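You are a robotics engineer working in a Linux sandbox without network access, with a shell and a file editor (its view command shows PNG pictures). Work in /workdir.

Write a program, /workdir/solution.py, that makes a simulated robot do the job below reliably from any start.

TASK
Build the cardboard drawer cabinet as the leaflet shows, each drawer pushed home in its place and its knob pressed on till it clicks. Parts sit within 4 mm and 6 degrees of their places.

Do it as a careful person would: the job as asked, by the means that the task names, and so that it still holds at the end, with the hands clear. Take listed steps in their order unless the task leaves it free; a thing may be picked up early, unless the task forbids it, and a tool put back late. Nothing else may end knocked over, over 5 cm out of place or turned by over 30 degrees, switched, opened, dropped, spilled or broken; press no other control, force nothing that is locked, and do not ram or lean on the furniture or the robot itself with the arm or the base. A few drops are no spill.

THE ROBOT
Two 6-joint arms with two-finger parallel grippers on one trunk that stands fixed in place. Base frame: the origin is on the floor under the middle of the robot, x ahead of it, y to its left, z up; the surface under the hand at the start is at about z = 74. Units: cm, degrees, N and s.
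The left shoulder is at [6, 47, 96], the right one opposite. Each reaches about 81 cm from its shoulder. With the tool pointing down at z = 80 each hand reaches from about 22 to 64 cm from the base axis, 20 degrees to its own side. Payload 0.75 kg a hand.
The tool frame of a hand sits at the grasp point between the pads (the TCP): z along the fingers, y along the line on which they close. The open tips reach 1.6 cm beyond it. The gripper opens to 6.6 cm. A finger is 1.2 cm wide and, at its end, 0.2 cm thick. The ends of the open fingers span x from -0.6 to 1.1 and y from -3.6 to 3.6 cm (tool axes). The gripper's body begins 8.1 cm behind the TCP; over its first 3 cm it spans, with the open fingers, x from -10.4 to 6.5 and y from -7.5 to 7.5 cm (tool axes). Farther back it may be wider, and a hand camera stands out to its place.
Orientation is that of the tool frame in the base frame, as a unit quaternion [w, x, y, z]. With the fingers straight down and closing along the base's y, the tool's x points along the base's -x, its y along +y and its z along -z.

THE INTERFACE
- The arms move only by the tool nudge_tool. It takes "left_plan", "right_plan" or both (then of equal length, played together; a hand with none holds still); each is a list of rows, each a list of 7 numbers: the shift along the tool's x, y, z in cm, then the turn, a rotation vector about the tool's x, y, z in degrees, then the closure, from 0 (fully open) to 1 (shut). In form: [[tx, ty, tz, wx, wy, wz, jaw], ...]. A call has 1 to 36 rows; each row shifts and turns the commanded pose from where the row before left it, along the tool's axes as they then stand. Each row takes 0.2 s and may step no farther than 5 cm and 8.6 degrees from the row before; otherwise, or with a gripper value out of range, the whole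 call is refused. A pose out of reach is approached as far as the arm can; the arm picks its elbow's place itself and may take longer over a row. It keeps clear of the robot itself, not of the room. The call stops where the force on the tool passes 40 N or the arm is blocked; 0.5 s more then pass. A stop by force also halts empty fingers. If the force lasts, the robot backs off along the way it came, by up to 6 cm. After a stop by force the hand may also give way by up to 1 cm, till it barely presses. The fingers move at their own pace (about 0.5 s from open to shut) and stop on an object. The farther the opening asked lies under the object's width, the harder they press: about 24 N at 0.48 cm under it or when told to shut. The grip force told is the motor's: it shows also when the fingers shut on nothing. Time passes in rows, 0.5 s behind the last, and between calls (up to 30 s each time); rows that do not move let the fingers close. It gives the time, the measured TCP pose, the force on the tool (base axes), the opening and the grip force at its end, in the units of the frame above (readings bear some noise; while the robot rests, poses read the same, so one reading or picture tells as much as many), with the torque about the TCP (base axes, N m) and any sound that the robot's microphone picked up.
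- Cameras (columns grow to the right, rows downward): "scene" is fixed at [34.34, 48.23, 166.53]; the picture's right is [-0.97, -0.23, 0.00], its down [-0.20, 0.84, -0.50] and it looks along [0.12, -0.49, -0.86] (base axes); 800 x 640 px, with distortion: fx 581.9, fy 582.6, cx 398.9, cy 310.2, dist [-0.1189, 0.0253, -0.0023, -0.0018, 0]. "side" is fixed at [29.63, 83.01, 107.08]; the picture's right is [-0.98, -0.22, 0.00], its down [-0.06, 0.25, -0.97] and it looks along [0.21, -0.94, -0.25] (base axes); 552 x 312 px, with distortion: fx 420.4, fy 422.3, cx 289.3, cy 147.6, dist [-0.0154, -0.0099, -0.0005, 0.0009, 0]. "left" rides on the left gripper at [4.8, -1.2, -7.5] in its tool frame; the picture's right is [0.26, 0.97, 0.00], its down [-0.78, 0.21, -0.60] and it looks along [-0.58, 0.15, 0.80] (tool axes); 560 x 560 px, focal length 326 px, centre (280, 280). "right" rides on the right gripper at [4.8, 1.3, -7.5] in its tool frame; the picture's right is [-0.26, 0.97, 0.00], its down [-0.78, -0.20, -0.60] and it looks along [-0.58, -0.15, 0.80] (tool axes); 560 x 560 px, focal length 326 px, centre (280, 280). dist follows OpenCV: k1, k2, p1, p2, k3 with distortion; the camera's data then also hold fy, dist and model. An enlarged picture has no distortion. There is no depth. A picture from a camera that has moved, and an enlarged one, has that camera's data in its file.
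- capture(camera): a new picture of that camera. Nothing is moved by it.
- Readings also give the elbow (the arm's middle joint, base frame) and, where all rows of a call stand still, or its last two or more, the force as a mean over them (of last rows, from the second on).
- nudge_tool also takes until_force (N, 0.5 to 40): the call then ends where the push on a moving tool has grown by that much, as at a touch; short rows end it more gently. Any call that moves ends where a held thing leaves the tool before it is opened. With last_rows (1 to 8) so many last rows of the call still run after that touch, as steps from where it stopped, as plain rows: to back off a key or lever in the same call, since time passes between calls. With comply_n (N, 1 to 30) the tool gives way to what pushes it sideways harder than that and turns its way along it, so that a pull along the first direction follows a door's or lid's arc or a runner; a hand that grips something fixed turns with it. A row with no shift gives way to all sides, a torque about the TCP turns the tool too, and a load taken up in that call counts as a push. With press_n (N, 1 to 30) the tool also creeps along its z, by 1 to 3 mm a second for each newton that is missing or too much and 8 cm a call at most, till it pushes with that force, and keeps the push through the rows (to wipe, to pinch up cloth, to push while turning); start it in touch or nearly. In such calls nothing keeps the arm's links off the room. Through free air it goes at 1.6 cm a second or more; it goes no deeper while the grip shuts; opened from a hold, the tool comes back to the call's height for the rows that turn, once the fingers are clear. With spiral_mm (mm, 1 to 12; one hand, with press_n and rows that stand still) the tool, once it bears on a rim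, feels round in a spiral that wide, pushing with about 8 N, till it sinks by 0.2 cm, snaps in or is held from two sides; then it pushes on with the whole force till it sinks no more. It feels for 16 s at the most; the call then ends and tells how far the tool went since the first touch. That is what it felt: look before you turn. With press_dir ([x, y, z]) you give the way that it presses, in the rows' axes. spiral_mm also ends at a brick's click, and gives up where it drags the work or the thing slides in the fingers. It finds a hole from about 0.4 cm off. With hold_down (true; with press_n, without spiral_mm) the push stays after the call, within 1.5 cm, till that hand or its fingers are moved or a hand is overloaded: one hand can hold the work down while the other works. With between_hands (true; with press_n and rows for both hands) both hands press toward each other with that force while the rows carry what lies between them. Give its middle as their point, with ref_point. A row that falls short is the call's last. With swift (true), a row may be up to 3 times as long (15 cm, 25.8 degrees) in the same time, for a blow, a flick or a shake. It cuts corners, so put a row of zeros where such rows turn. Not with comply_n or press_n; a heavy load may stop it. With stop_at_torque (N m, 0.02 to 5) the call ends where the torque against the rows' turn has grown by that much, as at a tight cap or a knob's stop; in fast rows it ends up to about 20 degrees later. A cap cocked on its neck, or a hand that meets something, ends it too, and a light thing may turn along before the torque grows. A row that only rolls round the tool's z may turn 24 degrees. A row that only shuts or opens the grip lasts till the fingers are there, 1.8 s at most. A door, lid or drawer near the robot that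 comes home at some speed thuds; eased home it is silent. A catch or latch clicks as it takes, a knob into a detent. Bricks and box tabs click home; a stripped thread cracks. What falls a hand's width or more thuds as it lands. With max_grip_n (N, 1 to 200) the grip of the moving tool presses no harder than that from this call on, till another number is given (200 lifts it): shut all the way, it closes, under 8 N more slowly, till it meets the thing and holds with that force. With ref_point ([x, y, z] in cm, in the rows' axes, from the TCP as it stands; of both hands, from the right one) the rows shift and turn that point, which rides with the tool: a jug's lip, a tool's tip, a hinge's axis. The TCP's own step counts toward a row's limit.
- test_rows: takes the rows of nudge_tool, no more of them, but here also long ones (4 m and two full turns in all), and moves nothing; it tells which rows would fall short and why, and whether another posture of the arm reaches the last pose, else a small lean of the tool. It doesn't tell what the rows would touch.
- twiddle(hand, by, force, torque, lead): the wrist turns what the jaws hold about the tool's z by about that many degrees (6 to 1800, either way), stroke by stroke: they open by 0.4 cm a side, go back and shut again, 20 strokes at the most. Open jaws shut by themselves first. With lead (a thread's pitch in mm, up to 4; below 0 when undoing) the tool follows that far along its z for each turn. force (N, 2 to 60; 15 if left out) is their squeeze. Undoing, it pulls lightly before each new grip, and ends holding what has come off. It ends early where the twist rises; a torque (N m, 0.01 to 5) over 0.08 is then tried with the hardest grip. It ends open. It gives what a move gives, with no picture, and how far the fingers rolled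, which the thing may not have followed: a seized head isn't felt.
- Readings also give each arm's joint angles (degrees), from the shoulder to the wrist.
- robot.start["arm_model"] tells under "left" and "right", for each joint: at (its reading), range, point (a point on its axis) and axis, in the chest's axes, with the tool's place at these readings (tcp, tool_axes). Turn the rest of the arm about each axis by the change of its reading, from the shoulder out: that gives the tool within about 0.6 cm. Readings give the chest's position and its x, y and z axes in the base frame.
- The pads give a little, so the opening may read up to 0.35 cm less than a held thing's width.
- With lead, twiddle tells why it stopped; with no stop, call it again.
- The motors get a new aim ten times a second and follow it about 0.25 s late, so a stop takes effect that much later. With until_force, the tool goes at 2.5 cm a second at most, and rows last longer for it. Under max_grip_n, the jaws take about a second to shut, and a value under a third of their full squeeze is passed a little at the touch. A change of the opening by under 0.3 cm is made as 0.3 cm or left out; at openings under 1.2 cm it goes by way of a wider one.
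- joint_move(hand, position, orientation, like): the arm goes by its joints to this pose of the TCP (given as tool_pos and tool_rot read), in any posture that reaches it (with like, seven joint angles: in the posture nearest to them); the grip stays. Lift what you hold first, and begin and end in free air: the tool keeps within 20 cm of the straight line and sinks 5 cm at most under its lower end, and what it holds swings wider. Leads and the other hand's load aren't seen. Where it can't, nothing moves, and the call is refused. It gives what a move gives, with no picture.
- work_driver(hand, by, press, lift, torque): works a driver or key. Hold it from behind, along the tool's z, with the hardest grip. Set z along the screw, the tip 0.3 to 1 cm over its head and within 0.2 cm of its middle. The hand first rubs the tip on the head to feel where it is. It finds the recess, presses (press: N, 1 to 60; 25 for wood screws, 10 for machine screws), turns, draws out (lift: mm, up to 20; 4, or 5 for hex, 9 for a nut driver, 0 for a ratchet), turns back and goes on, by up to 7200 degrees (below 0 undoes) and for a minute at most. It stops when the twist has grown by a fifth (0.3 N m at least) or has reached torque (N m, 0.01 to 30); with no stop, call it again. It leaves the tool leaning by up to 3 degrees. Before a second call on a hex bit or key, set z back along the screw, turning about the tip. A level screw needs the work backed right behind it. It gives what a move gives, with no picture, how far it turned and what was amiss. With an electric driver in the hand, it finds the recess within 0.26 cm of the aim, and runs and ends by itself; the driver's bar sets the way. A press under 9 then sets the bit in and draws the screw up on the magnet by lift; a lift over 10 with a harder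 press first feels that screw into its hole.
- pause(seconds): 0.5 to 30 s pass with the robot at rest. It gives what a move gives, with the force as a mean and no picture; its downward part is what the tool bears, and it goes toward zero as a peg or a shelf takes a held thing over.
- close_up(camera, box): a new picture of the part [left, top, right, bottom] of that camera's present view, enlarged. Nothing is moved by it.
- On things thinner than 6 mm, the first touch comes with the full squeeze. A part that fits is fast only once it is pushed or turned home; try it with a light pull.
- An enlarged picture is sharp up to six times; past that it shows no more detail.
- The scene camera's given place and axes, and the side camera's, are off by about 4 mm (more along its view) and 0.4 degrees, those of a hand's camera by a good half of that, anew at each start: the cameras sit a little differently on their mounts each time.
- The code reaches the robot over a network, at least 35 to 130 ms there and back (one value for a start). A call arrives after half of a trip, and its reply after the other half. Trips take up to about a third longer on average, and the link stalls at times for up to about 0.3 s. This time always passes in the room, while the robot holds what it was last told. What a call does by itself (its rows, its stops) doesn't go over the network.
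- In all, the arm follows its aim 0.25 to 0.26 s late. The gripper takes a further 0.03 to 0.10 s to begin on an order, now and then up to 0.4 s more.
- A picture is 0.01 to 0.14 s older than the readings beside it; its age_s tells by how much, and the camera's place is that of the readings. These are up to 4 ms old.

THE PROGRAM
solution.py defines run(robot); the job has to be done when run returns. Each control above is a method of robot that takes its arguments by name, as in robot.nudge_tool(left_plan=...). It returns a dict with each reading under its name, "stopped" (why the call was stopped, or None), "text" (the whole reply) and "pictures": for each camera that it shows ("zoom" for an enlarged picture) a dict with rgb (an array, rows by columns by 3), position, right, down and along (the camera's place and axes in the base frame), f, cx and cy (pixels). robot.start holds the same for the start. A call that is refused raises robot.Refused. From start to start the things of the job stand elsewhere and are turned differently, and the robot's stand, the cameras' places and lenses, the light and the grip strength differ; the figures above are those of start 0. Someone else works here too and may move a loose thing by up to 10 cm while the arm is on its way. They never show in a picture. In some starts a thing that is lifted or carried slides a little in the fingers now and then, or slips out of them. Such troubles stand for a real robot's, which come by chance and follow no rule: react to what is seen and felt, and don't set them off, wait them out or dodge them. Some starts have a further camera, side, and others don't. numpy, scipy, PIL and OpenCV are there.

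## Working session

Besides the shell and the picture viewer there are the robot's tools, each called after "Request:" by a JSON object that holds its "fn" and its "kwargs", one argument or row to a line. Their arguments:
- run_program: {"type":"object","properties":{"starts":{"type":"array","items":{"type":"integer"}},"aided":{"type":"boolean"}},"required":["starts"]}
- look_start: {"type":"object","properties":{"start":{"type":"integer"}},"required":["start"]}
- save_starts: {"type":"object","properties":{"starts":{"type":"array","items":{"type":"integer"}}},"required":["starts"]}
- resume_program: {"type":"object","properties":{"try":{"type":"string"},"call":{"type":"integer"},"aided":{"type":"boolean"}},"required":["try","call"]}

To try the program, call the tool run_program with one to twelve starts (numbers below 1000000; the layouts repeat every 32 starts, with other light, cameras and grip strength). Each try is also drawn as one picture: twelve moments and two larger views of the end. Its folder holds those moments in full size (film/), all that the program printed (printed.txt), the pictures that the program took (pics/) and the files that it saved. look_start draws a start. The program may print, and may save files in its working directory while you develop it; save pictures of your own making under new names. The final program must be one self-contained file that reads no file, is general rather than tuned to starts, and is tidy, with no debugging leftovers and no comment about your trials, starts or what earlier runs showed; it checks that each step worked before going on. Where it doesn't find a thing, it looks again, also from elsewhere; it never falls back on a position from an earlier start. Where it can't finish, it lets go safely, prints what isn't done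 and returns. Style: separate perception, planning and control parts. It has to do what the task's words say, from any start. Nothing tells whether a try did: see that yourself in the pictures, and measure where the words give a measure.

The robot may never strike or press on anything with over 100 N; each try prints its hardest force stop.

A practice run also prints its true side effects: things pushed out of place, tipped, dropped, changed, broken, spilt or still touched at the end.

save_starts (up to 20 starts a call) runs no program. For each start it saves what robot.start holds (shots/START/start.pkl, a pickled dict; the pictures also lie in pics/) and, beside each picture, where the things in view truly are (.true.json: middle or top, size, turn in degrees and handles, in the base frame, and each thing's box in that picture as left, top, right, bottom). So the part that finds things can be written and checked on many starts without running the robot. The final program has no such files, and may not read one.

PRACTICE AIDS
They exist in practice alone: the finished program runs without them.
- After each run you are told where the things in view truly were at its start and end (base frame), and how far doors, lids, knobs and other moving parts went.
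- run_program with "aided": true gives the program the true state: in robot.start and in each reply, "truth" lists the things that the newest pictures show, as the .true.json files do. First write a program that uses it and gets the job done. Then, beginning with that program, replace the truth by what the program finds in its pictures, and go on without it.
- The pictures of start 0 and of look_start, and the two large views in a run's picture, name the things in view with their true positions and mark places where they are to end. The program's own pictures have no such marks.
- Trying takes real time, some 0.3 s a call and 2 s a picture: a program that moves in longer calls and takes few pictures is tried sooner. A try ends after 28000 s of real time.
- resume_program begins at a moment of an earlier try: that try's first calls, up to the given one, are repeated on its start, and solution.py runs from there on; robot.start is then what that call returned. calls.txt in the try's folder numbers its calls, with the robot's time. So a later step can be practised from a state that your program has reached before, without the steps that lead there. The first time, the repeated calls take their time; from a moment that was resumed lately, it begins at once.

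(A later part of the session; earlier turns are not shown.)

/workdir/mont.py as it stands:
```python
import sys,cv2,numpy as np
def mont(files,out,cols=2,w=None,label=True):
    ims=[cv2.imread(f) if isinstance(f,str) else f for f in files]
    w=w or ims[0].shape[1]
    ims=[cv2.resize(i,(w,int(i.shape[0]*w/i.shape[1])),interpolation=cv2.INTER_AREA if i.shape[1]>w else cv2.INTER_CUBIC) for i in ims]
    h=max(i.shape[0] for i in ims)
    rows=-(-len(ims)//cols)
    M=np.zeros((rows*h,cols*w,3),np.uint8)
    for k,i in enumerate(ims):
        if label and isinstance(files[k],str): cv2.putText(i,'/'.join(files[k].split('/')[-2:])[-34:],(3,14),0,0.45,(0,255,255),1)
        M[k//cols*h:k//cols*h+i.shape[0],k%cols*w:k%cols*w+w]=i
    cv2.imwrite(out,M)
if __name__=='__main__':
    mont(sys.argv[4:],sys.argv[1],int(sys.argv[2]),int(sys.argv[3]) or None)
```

Request:
{"fn": "run_program", "kwargs": {
  "starts": [0,5,14,12],
  "aided": true
}}

```text
start 0: the program ran to its end; ended at 311 s after 208 calls; force stops 0; side effects: none; picture: runs/013_start0/film.png
truly, at the start (base frame, cm): cabinet plinth middle [54.2, -1.8, 75.7], turned 26.0 degrees; cabinet wall middle [53.8, 36.9, 77.4], turned -90.0 degrees; cabinet wall middle [53.8, 33.0, 77.4], turned -90.0 degrees; cabinet wall middle [53.8, 29.1, 77.4], turned -90.0 degrees; cabinet wall middle [53.8, 25.2, 77.4], turned -90.0 degrees; cabinet wall middle [53.8, 21.3, 77.4], turned -90.0 degrees; cabinet wall middle [53.8, 17.4, 77.4], turned -90.0 degrees; cabinet wall middle [53.8, 13.5, 77.4], turned -90.0 degrees; cabinet back middle [63.8, 25.2, 80.5], turned -90.0 degrees; cabinet deck middle [64.1, -28.7, 75.8], turned 102.0 degrees; cabinet roof middle [40.7, 25.2, 76.3],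 turned -90.0 degrees; wide blue drawer middle [50.9, -39.8, 79.1], turned -88.0 degrees; wide green drawer middle [50.4, -27.8, 79.1], turned -88.0 degrees; narrow red drawer middle [42.6, -34.1, 79.1], turned -88.0 degrees; narrow yellow drawer middle [45.7, -50.2, 78.8], turned -170.0 degrees; narrow white drawer middle [42.3, -23.3, 79.1], turned -127.0 degrees
truly, at the end (base frame, cm): cabinet plinth middle [50.2, -2.5, 75.7], turned -90.0 degrees; cabinet wall middle [53.8, 36.9, 77.4], turned -90.0 degrees; cabinet wall middle [53.8, 33.0, 77.4], turned -90.0 degrees; cabinet wall middle [53.8, 29.1, 77.4], turned -90.0 degrees; cabinet wall middle [53.8, 25.2, 77.4], turned -90.0 degrees; cabinet wall middle [53.8, 21.3, 77.4], turned -90.0 degrees; cabinet wall middle [53.8, 17.4, 77.4], turned -90.0 degrees; cabinet wall middle [49.8, 7.1, 78.8], turned -90.0 degrees; cabinet back middle [54.8, -2.3, 81.9], turned -90.0 degrees; cabinet deck middle [64.1, -28.7, 75.8], turned 102.0 degrees; cabinet roof middle [40.6, 25.2, 76.3], turned -90.0 degrees; wide blue drawer middle [50.9, -39.8, 79.1], turned -88.0 degrees; wide green drawer middle [50.4, -27.8, 79.1], turned -88.0 degrees; narrow red drawer middle [42.6, -34.1, 79.1], turned -88.0 degrees; narrow yellow drawer middle [45.7, -50.2, 78.8], turned -170.0 degrees; narrow white drawer middle [42.3, -23.3, 79.1], turned -127.0 degrees
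Setback: the back does not sit in its place

start 5: the program ran to its end; ended at 434 s after 327 calls; force stops 0; side effects: none; picture: runs/013_start5/film.png
truly, at the start (base frame, cm): cabinet plinth middle [52.5, -10.8, 75.7], turned 99.0 degrees; cabinet wall middle [48.8, 31.9, 77.4], turned -90.0 degrees; cabinet wall middle [48.8, 28.0, 77.4], turned -90.0 degrees; cabinet wall middle [48.8, 24.1, 77.4], turned -90.0 degrees; cabinet wall middle [48.8, 20.2, 77.4], turned -90.0 degrees; cabinet wall middle [48.8, 16.3, 77.4], turned -90.0 degrees; cabinet wall middle [48.8, 12.4, 77.4], turned -90.0 degrees; cabinet wall middle [48.8, 8.5, 77.4], turned -90.0 degrees; cabinet back middle [58.8, 20.2, 80.5], turned -90.0 degrees; cabinet deck middle [57.8, -46.6, 75.8], turned 98.0 degrees; cabinet roof middle [33.7, 18.0, 76.3], turned 90.0 degrees; wide blue drawer middle [45.8, -45.8, 79.1], turned -90.0 degrees; wide green drawer middle [45.8, -33.8, 79.1], turned -90.0 degrees; narrow red drawer middle [37.8, -39.8, 79.1], turned -90.0 degrees; narrow yellow drawer middle [37.7, -56.0, 78.8], turned 170.0 degrees; narrow white drawer middle [36.5, -23.1, 78.9], turned 169.0 degrees
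truly, at the end (base frame, cm): cabinet plinth middle [50.0, -8.2, 75.7], turned -110.0 degrees; cabinet wall middle [48.8, 31.9, 77.4], turned -90.0 degrees; cabinet wall middle [48.8, 28.0, 77.4], turned -90.0 degrees; cabinet wall middle [48.8, 24.1, 77.4], turned -90.0 degrees; cabinet wall middle [48.8, 20.2, 77.4], turned -90.0 degrees; cabinet wall middle [48.8, 16.3, 77.4], turned -90.0 degrees; cabinet wall middle [48.8, 12.4, 77.4], turned -90.0 degrees; cabinet wall middle [52.8, 0.9, 78.8], turned -110.0 degrees; cabinet back middle [54.6, -9.9, 81.9], turned 70.0 degrees; cabinet deck middle [57.8, -46.6, 75.8], turned 98.0 degrees; cabinet roof middle [33.8, 18.0, 76.3], turned 90.0 degrees; wide blue drawer middle [45.8, -45.8, 79.1], turned -90.0 degrees; wide green drawer middle [45.8, -33.8, 79.1], turned -90.0 degrees; narrow red drawer middle [37.8, -39.8, 79.1], turned -90.0 degrees; narrow yellow drawer middle [37.7, -56.0, 78.8], turned 170.0 degrees; narrow white drawer middle [36.5, -23.1, 78.9], turned 169.0 degrees
Setback: the lower wall 1 does not sit in its place
Setback: the lower wall 1 does not sit in its place
Setback: the lower wall 1 does not sit in its place
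Setback: the wall is not where it was

start 14: the program ran to its end; ended at 230 s after 140 calls; force stops 0; side effects: none; picture: runs/013_start14/film.png
truly, at the start (base frame, cm): cabinet plinth middle [50.6, -3.4, 75.7], turned -69.0 degrees; cabinet wall middle [48.3, 36.9, 77.4], turned -87.0 degrees; cabinet wall middle [48.5, 33.0, 77.4], turned -87.0 degrees; cabinet wall middle [48.7, 29.1, 77.4], turned -87.0 degrees; cabinet wall middle [48.8, 25.2, 77.4], turned -87.0 degrees; cabinet wall middle [49.0, 21.3, 77.4], turned -87.0 degrees; cabinet wall middle [49.2, 17.4, 77.4], turned -87.0 degrees; cabinet wall middle [49.4, 13.5, 77.4], turned -87.0 degrees; cabinet back middle [58.8, 25.7, 80.5], turned -87.0 degrees; cabinet deck middle [60.7, -35.8, 75.8], turned 175.0 degrees; cabinet roof middle [36.6, 26.6, 76.3], turned 92.0 degrees; wide blue drawer middle [44.5, -42.0, 79.1], turned -97.0 degrees; wide green drawer middle [46.0, -30.1, 79.1], turned -97.0 degrees; narrow red drawer middle [36.2, -17.5, 78.5], turned -28.0 degrees; narrow yellow drawer middle [35.7, -46.8, 79.1], turned -161.0 degrees; narrow white drawer middle [37.2, -36.3, 79.1], turned -61.0 degrees
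truly, at the end (base frame, cm): cabinet plinth middle [50.2, -1.5, 75.7], turned -90.0 degrees; cabinet wall middle [48.4, 36.9, 77.4], turned -87.0 degrees; cabinet wall middle [48.6, 33.0, 77.4], turned -87.0 degrees; cabinet wall middle [48.8, 29.1, 77.4], turned -87.0 degrees; cabinet wall middle [49.0, 25.2, 77.4], turned -87.0 degrees; cabinet wall middle [49.2, 21.3, 77.4], turned -87.0 degrees; cabinet wall middle [49.4, 17.4, 77.4], turned -87.0 degrees; cabinet wall middle [49.7, 8.0, 78.8], turned -90.0 degrees; cabinet back middle [54.6, -1.5, 81.9], turned -90.0 degrees; cabinet deck middle [60.7, -35.8, 75.8], turned 175.0 degrees; cabinet roof middle [36.8, 26.6, 76.3], turned 92.0 degrees; wide blue drawer middle [44.5, -42.0, 79.1], turned -97.0 degrees; wide green drawer middle [46.0, -30.1, 79.1], turned -97.0 degrees; narrow red drawer middle [36.2, -17.5, 78.5], turned -28.0 degrees; narrow yellow drawer middle [35.7, -46.8, 79.1], turned -161.0 degrees; narrow white drawer middle [37.2, -36.3, 79.1], turned -61.0 degrees

start 12: the program ran to its end; ended at 240 s after 137 calls; force stops 0; side effects: none; picture: runs/013_start12/film.png
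truly, at the start (base frame, cm): cabinet plinth middle [51.9, -4.7, 75.7], turned -139.0 degrees; cabinet wall middle [51.8, 35.8, 77.4], turned -87.0 degrees; cabinet wall middle [52.0, 31.9, 77.4], turned -87.0 degrees; cabinet wall middle [52.2, 28.0, 77.4], turned -87.0 degrees; cabinet wall middle [52.4, 24.2, 77.4], turned -87.0 degrees; cabinet wall middle [52.6, 20.3, 77.4], turned -87.0 degrees; cabinet wall middle [52.8, 16.4, 77.4], turned -87.0 degrees; cabinet wall middle [53.0, 12.5, 77.4], turned -87.0 degrees; cabinet back middle [62.4, 24.7, 80.5], turned -87.0 degrees; cabinet deck middle [65.5, -42.2, 75.8], turned -78.0 degrees; cabinet roof middle [39.3, 23.5, 76.3], turned -87.0 degrees; wide blue drawer middle [50.8, -40.8, 79.1], turned -90.0 degrees; wide green drawer middle [50.8, -28.8, 79.1], turned -90.0 degrees; narrow red drawer middle [42.8, -34.8, 79.1], turned -90.0 degrees; narrow yellow drawer middle [44.0, -55.9, 76.5], turned -89.0 degrees; narrow white drawer middle [42.8, -25.6, 79.1], turned -90.0 degrees
truly, at the end (base frame, cm): cabinet plinth middle [49.8, -2.3, 75.7], turned -90.0 degrees; cabinet wall middle [51.8, 35.8, 77.4], turned -87.0 degrees; cabinet wall middle [52.0, 31.9, 77.4], turned -87.0 degrees; cabinet wall middle [52.2, 28.0, 77.4], turned -87.0 degrees; cabinet wall middle [52.4, 24.1, 77.4], turned -87.0 degrees; cabinet wall middle [52.6, 20.2, 77.4], turned -87.0 degrees; cabinet wall middle [52.8, 16.3, 77.4], turned -87.0 degrees; cabinet wall middle [49.3, 7.3, 78.8], turned -90.0 degrees; cabinet back middle [54.3, -2.3, 81.9], turned -90.0 degrees; cabinet deck middle [65.5, -42.2, 75.8], turned -78.0 degrees; cabinet roof middle [39.3, 23.4, 76.3], turned -87.0 degrees; wide blue drawer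 middle [50.8, -40.8, 79.1], turned -90.0 degrees; wide green drawer middle [50.8, -28.8, 79.1], turned -90.0 degrees; narrow red drawer middle [42.8, -34.8, 79.1], turned -90.0 degrees; narrow yellow drawer middle [44.0, -55.9, 76.5], turned -89.0 degrees; narrow white drawer middle [42.8, -25.6, 79.1], turned -90.0 degrees
```

```bash
cd /workdir; cut -c1-150 runs/013_start5/log.txt | awk '/== set_plinth/{p=1} p' | head -150
```

```text
== set_plinth t=82 call=33 real=314
 visit  t=82 call=33 real=314
   #18 right white drawer s0.66 n296 c0.44 ok [-0.06 -0.16 -0.13] [-0.1  0.2  0.9]
   #18 right knob s0.66 n22 c0.92 ok [-0.15 -0.29  0.06] [ 0.7 -0.4  0.6]
   #18 right knob s0.68 n23 c0.87 ok [ 0.28  0.28 -0.07] [ 1.2 -1.1  0.1]
   #18 right knob s0.76 n34 c0.97 ok [ 0.   -0.19  0.2 ] [-0.7 -0.5 -0.2]
   #18 right green drawer s0.65 n217 c0.89 ok [ 0.28 -0.24  0.19] [-0.2  0.7 -0.1]
      surprise 28
   #18 right red drawer s0.29 n246 c0.78 NO [ 0.1  -0.12  0.08] [-0.5 -0.2 -0.2]
   #18 right red drawer wide s0.60 n238 c0.82 ok [ 0.45 -0.28  0.01] [-0.6  0.3 -1.3]
   #18 right plinth s0.56 n468 c0.90 ok [ 0.02  0.06 -0.07] [ 0.1 -0.1 -0. ]
 visit  t=114 call=35 real=357
   #19 left roof s0.79 n478 c0.81 ok [-0.05 -0.13  0.31] [-0.4  0.3  0. ]
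   #19 left wall s0.70 n112 c0.88 ok [-0.02  0.1   0.03] [-0.1 -0.6 -0.4]
   #19 left wall s0.52 n112 c0.89 ok [-0.07  0.12  0.02] [-0.2 -0.2 -0.6]
   #19 left wall wide s0.62 n110 c0.90 ok [ 0.06  0.39 -0.03] [ 1.4 -2.3 -0.2]
   #19 left wall s0.50 n109 c0.91 ok [-0.    0.09 -0.16] [-0.6  0.1 -0.3]
   #19 left wall wide s0.68 n109 c0.92 ok [ 0.29  0.49 -0.6 ] [-0.3  0.  -0.3]
   #19 left wall s0.61 n121 c0.81 ok [-0.15  0.03  0.05] [-0.  -0.1 -0.1]
   #19 left wall s0.69 n97 c0.89 ok [ 0.16  0.17 -0.17] [-0.8 -0.2 -0.7]
      surprise 30
   #19 left wall s0.45 n81 c0.67 ok [0.15 0.07 0.26] [0.3 0.5 0.1]
   #19 left wall wide s0.44 n60 c0.66 ok [ 0.35  0.58 -0.07] [ 1.3 -2.7  1.6]
  route pick r w1.49 tilt0 c0.7 | fit r w1.49 tilt0 c1.2 0.1s
  route pick r w1.49 tilt0 c0.7 | fit r w1.49 tilt0 c1.3 0.0s
  route pick r w1.49 tilt0 c0.8 | fit r w1.49 tilt0 c0.2 0.0s
  route NONE 0.0s
  route pick r w1.49 tilt0 c0.8 | fit r w1.49 tilt0 c0.2 0.1s
  route pick r w1.49 tilt0 c0.8 | fit r w1.49 tilt0 c0.3 0.0s
  route pick r w1.49 tilt0 c0.8 | fit r w1.49 tilt0 c0.8 0.0s
  route NONE 0.0s
  route pick r w1.49 tilt0 c0.8 | fit r w1.49 tilt0 c1.0 0.0s
  route pick r w1.49 tilt0 c0.7 | fit r w1.49 tilt0 c0.7 0.0s
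  route pick r w1.49 tilt0 c0.7 | fit r w1.49 tilt0 c0.7 0.1s
 pick plinth  t=125 call=38 real=373
   #20 right plinth s0.59 n409 c0.84 ok [ 0.01 -0.    0.11] [ 0.1 -0.   0.1]
    settle 0.20 -> 0.10 in 4
   #21 right plinth s0.57 n429 c0.86 ok [ 0.    0.01 -0.01] [ 0. -0. -0.]
    settle 0.55 -> 0.08 in 4
  close_on right plinth  t=139 call=51 real=395
    shut 1.45 of 1.49 off [0.03 0.   0.02]
   #22 right plinth(held) s0.56 n433 c0.87 ok [-0.02  0.    0.  ] [ 0.5 -0.1 -0.1]
  route fit r w1.49 tilt0 c0.7 0.0s
 put_down plinth  t=142 call=54 real=402
   #23 right plinth(held) s0.43 n435 c0.60 ok [-0.   -0.01 -0.02] [-0.7  0.   0. ]
   #23 right plinth(held) wide s0.43 n434 c0.60 ok [-0.   -0.01 -0.02] [-0.7  0.1  0. ]
   #24 scene plinth(held) s0.51 n463 c0.93 ok [-0.35 -0.17  0.38] [0.5 0.2 0.1]
   #24 scene plinth(held) wide s0.58 n464 c0.93 ok [-0.51 -0.32  0.68] [0.5 0.3 0.2]
      surprise 32
    settle 0.94 -> 0.12 in 4
   #25 right plinth s0.58 n435 c0.75 ok [-0.02  0.11 -0.  ] [ 0.1 -0.2  0.1]
  TRUTH plinth [50.0, -8.0, 75.7] -110.0 
== back t=163 call=67 real=445
  route pick l w0.60 tilt16 c0.2 | hand over l w0.60 tilt75 c0.2F,r w0.60 tilt59 c0.2[36. -6. 93.] | fit r w0.60 tilt29 c0.3 0.2s
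 pick back  t=169 call=68 real=453
   #26 left back s0.52 n306 c0.54 ok [-0.06  0.01 -0.4 ] [0.1 0.1 0.2]
   #26 left back wide s0.47 n428 c0.55 ok [-0.11  0.49 -0.89] [-3.8  0.3  0.5]
      surprise 26
   #26 left wall s0.52 n168 c0.69 ok [ 0.02  0.03 -0.21] [ 0.2  0.4 -0.1]
   #26 left wall wide s0.60 n164 c0.69 ok [-0.05 -0.09 -0.79] [ 3.8  0.4 -0.4]
   #26 left wall s0.70 n179 c0.74 ok [-0.21 -0.14  0.06] [-0.4  1.4 -0. ]
    settle 0.57 -> 0.31 in 4
   #27 left back s0.56 n499 c0.54 ok [-0.11  0.04 -0.14] [0.  0.7 0.1]
   #27 left wall s0.44 n195 c0.65 ok [ 0.07  0.05 -0.14] [ 0.1 -0.4  0.1]
   #27 left wall wide s0.51 n187 c0.62 ok [ 0.03  0.78 -0.75] [ 1.1 -0.8 -0. ]
   #27 left wall s0.69 n194 c0.77 ok [-0.08 -0.15  0.13] [-0.6  1.5  0. ]
      surprise 43
    settle 1.00 -> 0.15 in 4
  close_on left back  t=185 call=81 real=479
    shut 0.49 of 0.60 off [ 0.06  0.   -0.07]
   #28 left back(held) s0.76 n210 c0.73 ok [0.   0.09 0.12] [ 1.4  0.6 -0.1]
  route hand over l w0.60 tilt73 c0.2F,r w0.60 tilt59 c0.2[36. -6. 93.] | fit r w0.60 tilt29 c0.3 0.1s
 hand_over back   t=188 call=84 real=488
   #29 left back(held) s0.69 n182 c0.74 ok [-0.    0.13  0.19] [ 2.  -0.1  0.3]
   #30 right back(held) s0.52 n440 c0.79 ok [0.1  0.23 0.37] [-1.6  0.6 -0.4]
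   #30 right back(held) wide s0.55 n385 c0.82 ok [ 0.27 -0.25  1.5 ] [ 1.6 -0.  -1.1]
    settle 0.47 -> 0.16 in 4
   #31 right back(held) s0.61 n439 c0.75 ok [ 0.08 -0.03  0.32] [ 0.7 -0.2 -0.2]
    settle 0.04 -> 0.05 in 0
  close_on right back  t=206 call=95 real=529
    shut 0.49 of 0.60 off [ 0.02  0.   -0.03]
   #32 right back(held) s0.67 n421 c0.55 ok [0.07 0.11 0.09] [-1.8 -0.5  0.5]
  route fit r w0.60 tilt31 c0.3 0.1s
 fit back back  t=214 call=100 real=546
   #33 right plinth s0.54 n202 c0.89 ok [-0.01 -0.05 -0.05] [ 0.1 -0.2  0.1]
   #33 right plinth wide s0.54 n182 c0.89 ok [0.29 0.17 0.24] [-0.2  0.1  0.5]
   #33 right back(held) s0.48 n480 c0.50 ok [ 0.01 -0.04  0.03] [ 0.3 -0.1 -0.1]
   #33 right back(held) wide s0.47 n471 c0.51 ok [-0.02 -0.12  0.18] [-1.5 -0.9  0.6]
   #34 scene plinth s0.71 n477 c0.93 ok [-0.07 -0.13  0.1 ] [ 0.2 -0.4 -0.1]
   #34 scene back(held) s0.75 n354 c0.95 ok [ 0.1  -0.34 -0.08] [ 0.4  0.1 -0.4]
   #35 side plinth s0.58 n462 c0.89 ok [-0.02 -0.08 -0.01] [ 0.4 -0.1  0.1]
   #35 side back(held) s0.62 n165 c0.97 ok [-0.1  -0.09 -0.18] [-0.2 -0.1 -0.3]
    settle 0.19 -> 0.32 in 4
   #36 right plinth s0.56 n228 c0.91 ok [ 0.04  0.02 -0.  ] [-0.   0.2 -0. ]
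   #36 right back(held) s0.46 n481 c0.50 ok [-0.01  0.01  0.05] [-0.2 -0.1  0.1]
   #36 right back(held) wide s0.46 n481 c0.50 ok [-0.01 -0.01  0.1 ] [-0.7 -0.2  0.2]
   #37 scene plinth s0.68 n470 c0.92 ok [-0.04 -0.05  0.08] [ 0.2 -0.2 -0. ]
   #37 scene back(held) s0.63 n364 c0.94 ok [ 0.03 -0.02 -0.05] [ 0.3  0.  -0.1]
   #38 side plinth s0.54 n464 c0.87 ok [ 0.01 -0.03 -0.03] [ 0.1 -0.   0.1]
   #38 side plinth wide s0.54 n462 c0.87 ok [-0.04 -0.08 -0.01] [0.1 0.  0.2]
   #38 side back(held) s0.61 n188 c0.95 ok [ 0.06  0.1  -0.03] [-0.2  0.3 -0.2]
    settle 0.14 -> 0.14 in 4
   #39 right plinth s0.59 n223 c0.90 ok [0.02 0.02 0.  ] [ 0.   0.1 -0. ]
   #39 right back(held) s0.46 n480 c0.50 ok [-0.01  0.02  0.05] [-0.2 -0.1  0.1]
   #39 right back(held) wide s0.46 n481 c0.50 ok [-0.01  0.05  0.08] [-0.6 -0.2  0.2]
    settle 0.13 -> 0.13 in 4
   #40 right plinth s0.58 n193 c0.90 ok [0.02 0.   0.02] [0.1 0.1 0. ]
   #40 right back(held) s0.46 n481 c0.54 ok [-0.02 -0.01  0.03] [ 0.2 -0.4 -0.2]
   #40 right back(held) wide s0.80 n452 c0.95 ok [0.18 1.7  1.59] [-16.5   3.2   3.9]
   #41 scene plinth s0.65 n466 c0.91 ok [-0.04 -0.04  0.05] [ 0.1 -0.2 -0.1]
   #41 scene back(held) s0.08 n247 c0.89 NO [-0.01  0.34 -0.01] [ 0.2 -0.4  0.3]
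   #41 scene back(held) wide s0.61 n348 c0.94 ok [-0.26 -0.76 -2.11] [17.1 -3.5 -4.3]
      surprise 28
    settle 0.12 -> 0.12 in 0
   #42 right plinth s0.56 n222 c0.91 ok [ 0.   -0.    0.01] [ 0.   0.2 -0. ]
   #42 right back(held) s0.46 n480 c0.52 ok [0.09 0.08 0.15] [-0.3 -0.1  0.1]
   #42 right back(held) wide s0.57 n472 c0.97 ok [-0.05  0.08  1.17] [-0.6  1.7  0.2]
   #43 scene plinth s0.72 n469 c0.92 ok [-0.03 -0.02  0.04] [ 0.1 -0.2  0. ]
   #43 scene back(held) s0.53 n364 c0.96 ok [ 0.11  0.   -0.07] [ 0.9 -1.2 -0.1]
   #43 scene back(held) wide s0.64 n367 c0.94 ok [-0.   -0.13 -1.46] [ 1.  -1.6 -0.3]
   #44 side plinth s0.54 n460 c0.87 ok [ 0.   -0.02 -0.03] [0. 0. 0.]
   #44 side plinth wide s0.54 n465 c0.87 ok [-0.04 -0.06 -0.  ] [0.1 0.  0.1]
   #44 side back(held) s0.62 n189 c0.95 ok [0.15 0.17 0.35] [-0.5  0.3  0. ]
    settle 0.33 -> 0.05 in 4
   #45 right plinth s0.59 n243 c0.90 ok [ 0.01  0.03 -0.02] [ 0.1  0.1 -0. ]
   #45 right back(held) s0.44 n477 c0.48 ok [0.14 0.04 0.18] [ 0.  -0.2  0.1]
   #45 right back(held) wide s0.55 n473 c0.95 ok [0.01 0.1  1.22] [-0.7  1.7  0.3]
    settle 0.29 -> 0.05 in 1
   #46 right plinth s0.59 n234 c0.89 ok [-0.01  0.01  0.01] [0.  0.1 0.1]
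   #46 right back(held) s0.56 n478 c0.91 ok [-0.01 -0.   -0.01] [-0.1  0.1  0.1]
   #47 scene plinth s0.71 n462 c0.92 ok [-0.03 -0.04  0.05] [ 0.1 -0.1 -0.1]
   #47 scene back(held) s0.43 n284 c0.95 ok [ 0.2   0.07 -0.16] [ 0.4 -0.5 -0.1]
   #47 scene back(held) wide s0.59 n387 c0.93 ok [ 0.01 -0.15 -1.38] [ 1.1 -1.6 -0.3]
    settle 0.20 -> 0.03 in 1
   #48 right plinth s0.56 n240 c0.90 ok [-0.01  0.01 -0.01] [0.1 0.2 0. ]
   #48 right back(held) s0.51 n479 c0.49 ok [0.26 0.18 0.43] [-0.3 -0.2  0. ]
   #48 right back(held) wide s0.44 n257 c0.50 ok [-0.03  0.71 -0.25] [-12.2  -0.4   5.1]
   #49 scene plinth s0.70 n465 c0.92 ok [-0.01 -0.03  0.02] [ 0.1 -0.1  0. ]
   #49 scene back(held) s0.64 n364 c0.94 ok [ 0.    0.04 -0.02] [-0.1 -0.1  0. ]
   #50 side plinth s0.54 n461 c0.88 ok [ 0.01 -0.03 -0.03] [-0. -0.  0.]
   #50 side plinth wide s0.53 n464 c0.88 ok [-0.04 -0.07 -0.  ] [-0.   0.   0.2]
   #50 side back(held) s0.62 n191 c0.95 ok [0.04 0.06 0.02] [-0.3  0.2 -0.1]
    settle 0.07 -> 0.07 in 0
   #51 right plinth s0.59 n233 c0.89 ok [0.02 0.03 0.  ] [ 0.   0.1 -0. ]
   #51 right back(held) s0.47 n477 c0.50 ok [0.06 0.02 0.09] [-0.2 -0.2  0.1]
   #51 right back(held) wide s0.48 n478 c0.50 ok [0.07 0.01 0.15] [-0.6 -0.4  0.2]
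    settle 0.06 -> 0.06 in 0
   #52 right plinth s0.60 n292 c0.87 ok [0.04 0.01 0.02] [-0.1  0.1 -0. ]
   #52 right back(held) s0.44 n357 c0.51 ok [0.   0.04 0.07] [-0.5 -0.3  0.1]
   #52 right back(held) wide s0.44 n364 c0.50 ok [-0.01  0.07  0.11] [-0.9 -0.6  0.2]
```

```bash
cd /workdir; R=runs/013_start5/o; python mont.py v/m.png 3 520 $R/026.jpg $R/033.jpg $R/039.jpg $R/040.jpg $R/041.jpg $R/046.jpg
```

```text
(no output)
```

View /workdir/v/m.png

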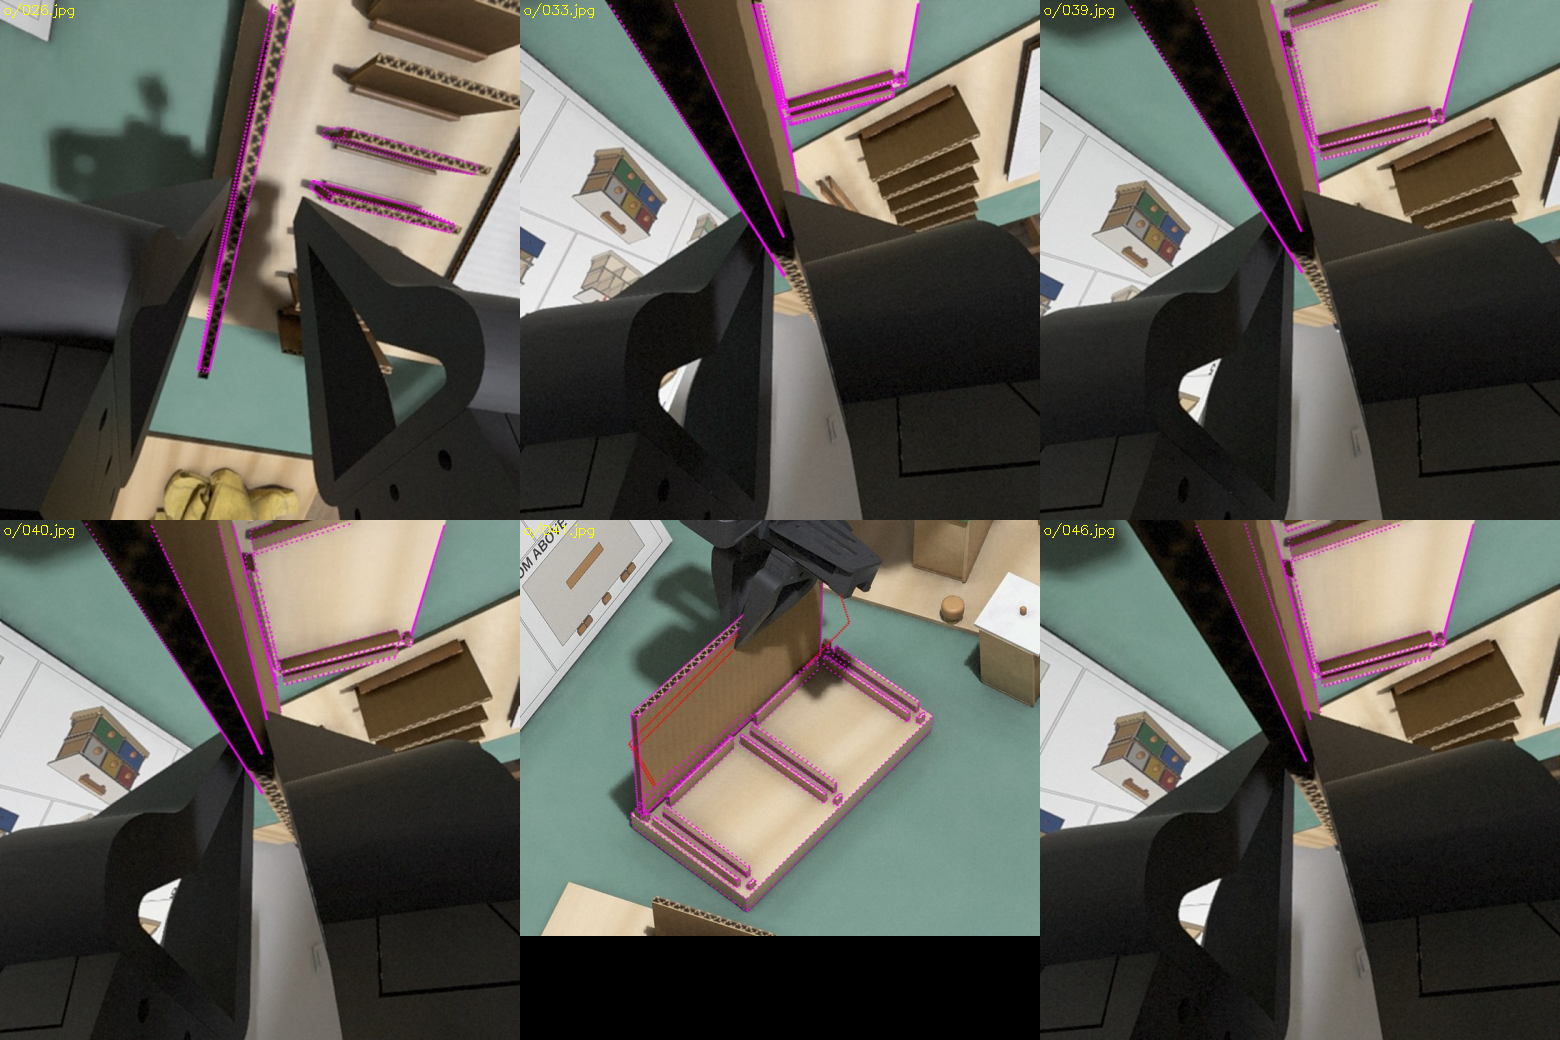

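```bash
cd /workdir; cut -c1-130 runs/013_start5/log.txt | awk '/== lower wall 1/{p=1} p' | head -62; grep -h "^==\|END\|TRUTH" runs/013_start14/log.txt; head -40 runs/013_start14/log.txt | cut -c1-100 | grep -v "#"
```

```text
== lower wall 1 t=265 call=157 real=682
  route pick l w0.60 tilt30 c0.4 | fit l w0.60 tilt30 c0.3 0.2s
  route pick l w0.60 tilt30 c0.4 | fit l w0.60 tilt30 c0.3 0.2s
 pick wall  t=270 call=158 real=687
   #57 left wall s0.50 n222 c0.63 ok [-0.37  0.14  0.18] [-0.5  0.7  0.1]
   #57 left wall wide s0.54 n212 c0.65 ok [-0.5   0.58 -0.21] [-1.9  0.3 -0.5]
   #57 left wall s0.46 n169 c0.54 ok [-0.16 -0.29  0.31] [-0.5 -0.7 -0.2]
   #57 left wall wide s0.63 n159 c0.54 ok [-0.57 -0.19  0.88] [ 2.5  3.5 -1.5]
   #57 left wall s0.43 n98 c0.60 ok [ 0.07 -0.1   0.17] [-1.3 -0.1  0. ]
   #57 left wall wide s0.51 n101 c0.59 ok [-0.08 -0.14  0.16] [-3.9 -3.1  2.7]
    settle 0.32 -> 0.23 in 4
   #58 left wall s0.63 n275 c0.60 ok [-0.06  0.11 -0.08] [-0.2  1.  -0.5]
      surprise 31
   #58 left wall s0.50 n207 c0.42 ok [ 0.05 -0.13  0.04] [-0.4 -0.7 -0.3]
   #58 left wall wide s0.63 n220 c0.43 ok [ 0.27 -0.52  0.16] [-2.5 -3.1  1.4]
   #58 left wall s0.45 n59 c0.49 ok [ 0.1  -0.05  0.16] [ 0.1 -0.3  0.3]
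   #58 left wall wide s0.60 n60 c0.49 ok [-0.08  0.24  0.1 ] [-2.5 -3.3  2.6]
    settle 0.28 -> 0.13 in 4
  close_on left wall  t=286 call=171 real=713
    shut 0.49 of 0.60 off [ 0.29 -0.    0.18]
   #59 left wall(held) s0.62 n191 c0.79 ok [ 0.02 -0.01  0.33] [-1.1 -0.7  0.3]
  route fit l w0.60 tilt31 c0.3 0.1s
 fit wall lower wall 1  t=289 call=174 real=722
   #60 left plinth s0.33 n367 c0.67 ok [-0.04  0.03  0.  ] [ 0.2 -0.2 -0.3]
   #60 left plinth wide s0.60 n412 c0.67 ok [ 0.38 -0.07  0.1 ] [ 0.2 -0.3 -0.4]
   #60 left wall(held) s0.73 n199 c0.77 ok [-0.02 -0.   -0.11] [-1.  -0.2  0.4]
   #61 scene plinth s0.57 n458 c0.72 ok [-0.36  0.1  -0.02] [-0.2  0.1  0.6]
   #61 scene wall(held) s0.38 n101 c0.86 ok [ 0.2  -0.09  0.15] [ 1.1  0.6 -0.2]
   #61 scene wall(held) wide s0.40 n102 c0.86 ok [ 0.08 -0.24  0.41] [ 3.4 -0.4 -0. ]
   #62 side plinth s0.59 n453 c0.74 ok [-0.02 -0.01 -0.02] [ 0.2 -0.1  0. ]
   #62 side wall(held) s0.58 n136 c0.89 ok [0.02 0.01 0.21] [ 0.5  0.2 -0.1]
    settle 0.15 -> 0.15 in 0
   #63 left plinth s0.58 n242 c0.66 ok [ 0.09 -0.02  0.02] [ 0.2 -0.1 -0.1]
   #63 left wall(held) s0.54 n204 c0.71 ok [ 0.01 -0.03 -0.09] [-0.8 -0.1 -0.3]
   #63 left wall(held) wide s0.58 n206 c0.72 ok [-0.02  0.01 -0.28] [-2.1 -0.5 -0. ]
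   #64 scene plinth s0.61 n477 c0.74 ok [-0.05 -0.01  0.02] [-0.2 -0.   0. ]
   #64 scene wall(held) s0.28 n96 c0.86 NO [ 0.04 -0.02 -0.02] [ 0.2 -0.   0.2]
   #64 scene wall(held) wide s0.38 n96 c0.88 ok [-0.08  0.21 -0.22] [-0.4  1.6  5.4]
   #65 side plinth s0.58 n449 c0.78 ok [-0.01 -0.02 -0.02] [ 0.1 -0.1 -0. ]
   #65 side wall(held) s0.56 n126 c0.90 ok [0.03 0.01 0.13] [0.7 0.1 0.1]
    settle 0.52 -> 0.05 in 4
   #66 left plinth s0.55 n215 c0.63 ok [0.06 0.02 0.04] [ 0.1 -0.1 -0.1]
   #66 left plinth wide s0.55 n215 c0.63 ok [0.07 0.03 0.04] [ 0.1 -0.1 -0.1]
   #66 left wall(held) s0.52 n205 c0.72 ok [-0.01 -0.02 -0.07] [-0.5  0.  -0. ]
   #66 left wall(held) wide s0.56 n206 c0.71 ok [-0.04  0.01 -0.26] [-1.8 -0.2  0.2]
    settle 0.04 -> 0.02 in 3
   #67 left plinth s0.51 n160 c0.68 ok [0.02 0.05 0.02] [-0.2 -0.1 -0.3]
   #67 left plinth wide s0.51 n159 c0.69 ok [0.02 0.05 0.02] [-0.2 -0.1 -0.3]
   #67 left wall(held) s0.44 n181 c0.68 ok [-0.05  0.05 -0.08] [-0.2  0.1  0.3]
   #67 left wall(held) wide s0.43 n187 c0.68 ok [-0.05  0.06 -0.1 ] [-0.2  0.2  0.3]
   #68 scene plinth s0.57 n467 c0.73 ok [-0.04 -0.03 -0.02] [-0.  -0.1  0.2]
   #68 scene wall(held) s0.32 n84 c0.78 ok [ 0.09 -0.03  0.13] [ 0.6  0.4 -0.1]
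   #68 scene wall(held) wide s0.39 n65 c0.86 ok [-0.01 -0.14 -0.84] [ 2.4 -0.9  0.2]
  inspect left wall lower wall 1  t=309 call=196 real=779
   #69 left plinth s0.54 n345 c0.73 ok [ 0.11  0.04 -0.02] [-0.   0.6 -0.1]
   #69 left plinth wide s0.53 n346 c0.73 ok [ 0.12  0.05 -0.02] [-0.   0.6 -0.2]
   #69 left wall s0.48 n178 c0.69 ok [-0.05  0.04 -0.4 ] [ 0.6  0.3 -0.5]
   #69 left wall wide s0.41 n262 c0.68 ok [ 0.04 -0.56  0.27] [-5.4  1.   0.6]
   #70 scene plinth s0.46 n465 c0.71 ok [-0.11 -0.03 -0.03] [ 0.  -0.1  0.3]
   #70 scene plinth wide s0.46 n470 c0.71 ok [-0.12 -0.05 -0.  ] [ 0.  -0.1  0.3]
   #70 scene wall s0.35 n83 c0.76 ok [ 0.05 -0.03  0.13] [-1.1 -0.4  0.4]
   #70 scene wall wide s0.44 n67 c0.81 ok [-0.02 -0.03 -0.36] [ 1.7 -6.   1.9]
== set_plinth t=82 call=31 real=320
  TRUTH plinth [50.2, -1.5, 75.7] -90.0 
== back t=145 call=59 real=422
  TRUTH plinth [50.2, -1.5, 75.7] -90.0 back[0.  4.4 7.9] y0 t0
== lower wall 1 t=192 call=104 real=525
  TRUTH plinth [50.2, -1.5, 75.7] -90.0 wall[-9.5 -0.5  4.8] y0 t0; back[0.  4.4 7.9] y0 t0
END t=229 calls=140 real=615
  found plinth [50.3 -3.6 75.8] margin 188
  found deck [ 60.3 -35.8  75.8] margin 30
  found green drawer [ 45.6 -30.5  79. ] margin 42
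  found red drawer [ 35.5 -18.2  78.4] margin 14
  found white drawer [ 36.7 -36.7  79. ] margin 23
  found wall [48.  36.8 77.1] margin 52
  found wall [48.2 32.9 77.1] margin 52
  found wall [48.4 29.  77.2] margin 52
  found wall [48.6 25.1 77.2] margin 52
  found wall [48.8 21.2 77.2] margin 52
  found wall [48.9 17.3 77.3] margin 52
  found wall [49.1 13.4 77.3] margin 52
```

```bash
cd /workdir; R=runs/013_start5/o; python mont.py v/m.png 3 600 $R/058.jpg $R/063.jpg $R/064.jpg $R/065.jpg $R/069.jpg $R/070.jpg
```

```text
(no output)
```

View /workdir/v/m.png

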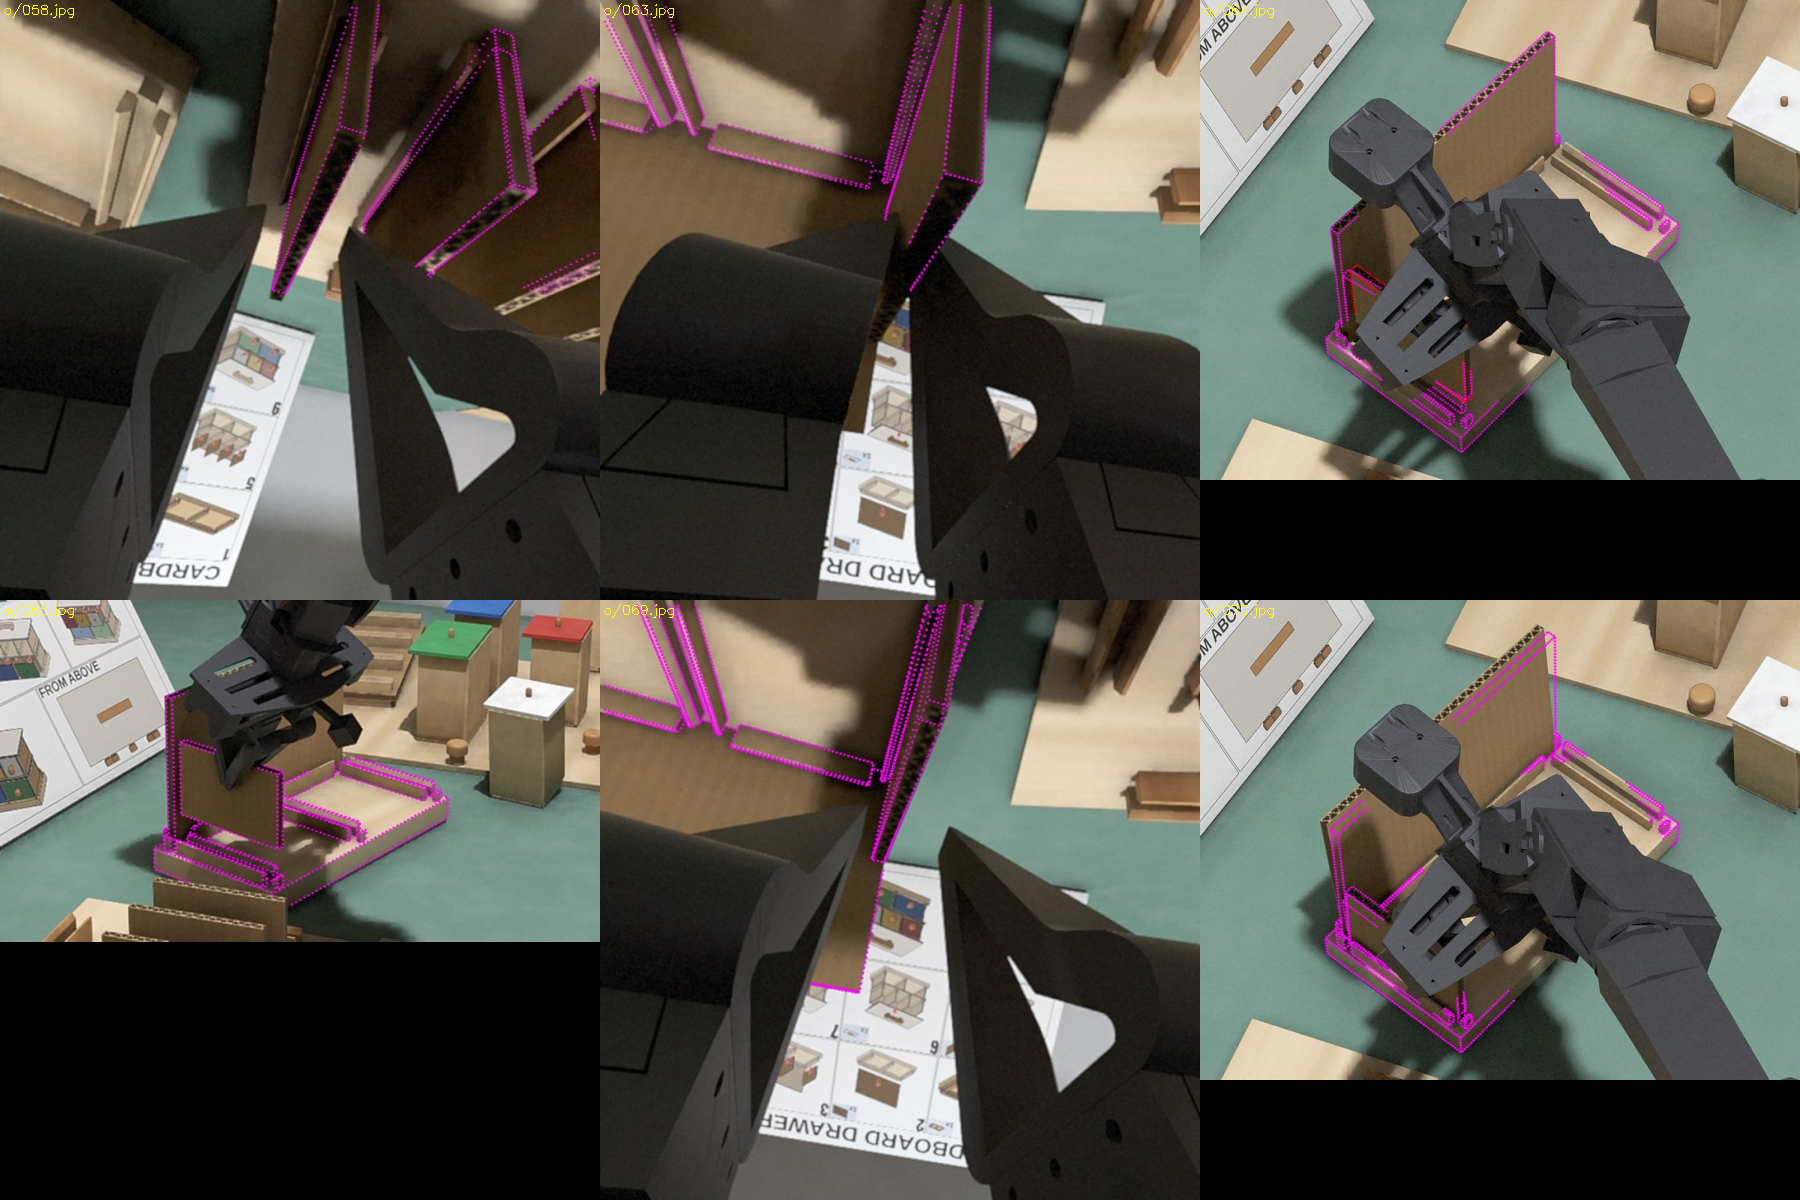

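```bash
cd /workdir; df -h . | tail -1; du -sh runs; ls runs/013_start5/pics | head -8; python mont.py v/m.png 3 560 runs/013_start5/o/019.jpg runs/013_start14/o/01[0-4].jpg
```

```text
/dev/vda        252G  3.0G   79G   4% /
1.2G	runs
000_left.json
000_left.png
000_right.json
000_right.png
000_scene.json
000_scene.png
000_side.json
000_side.png
```

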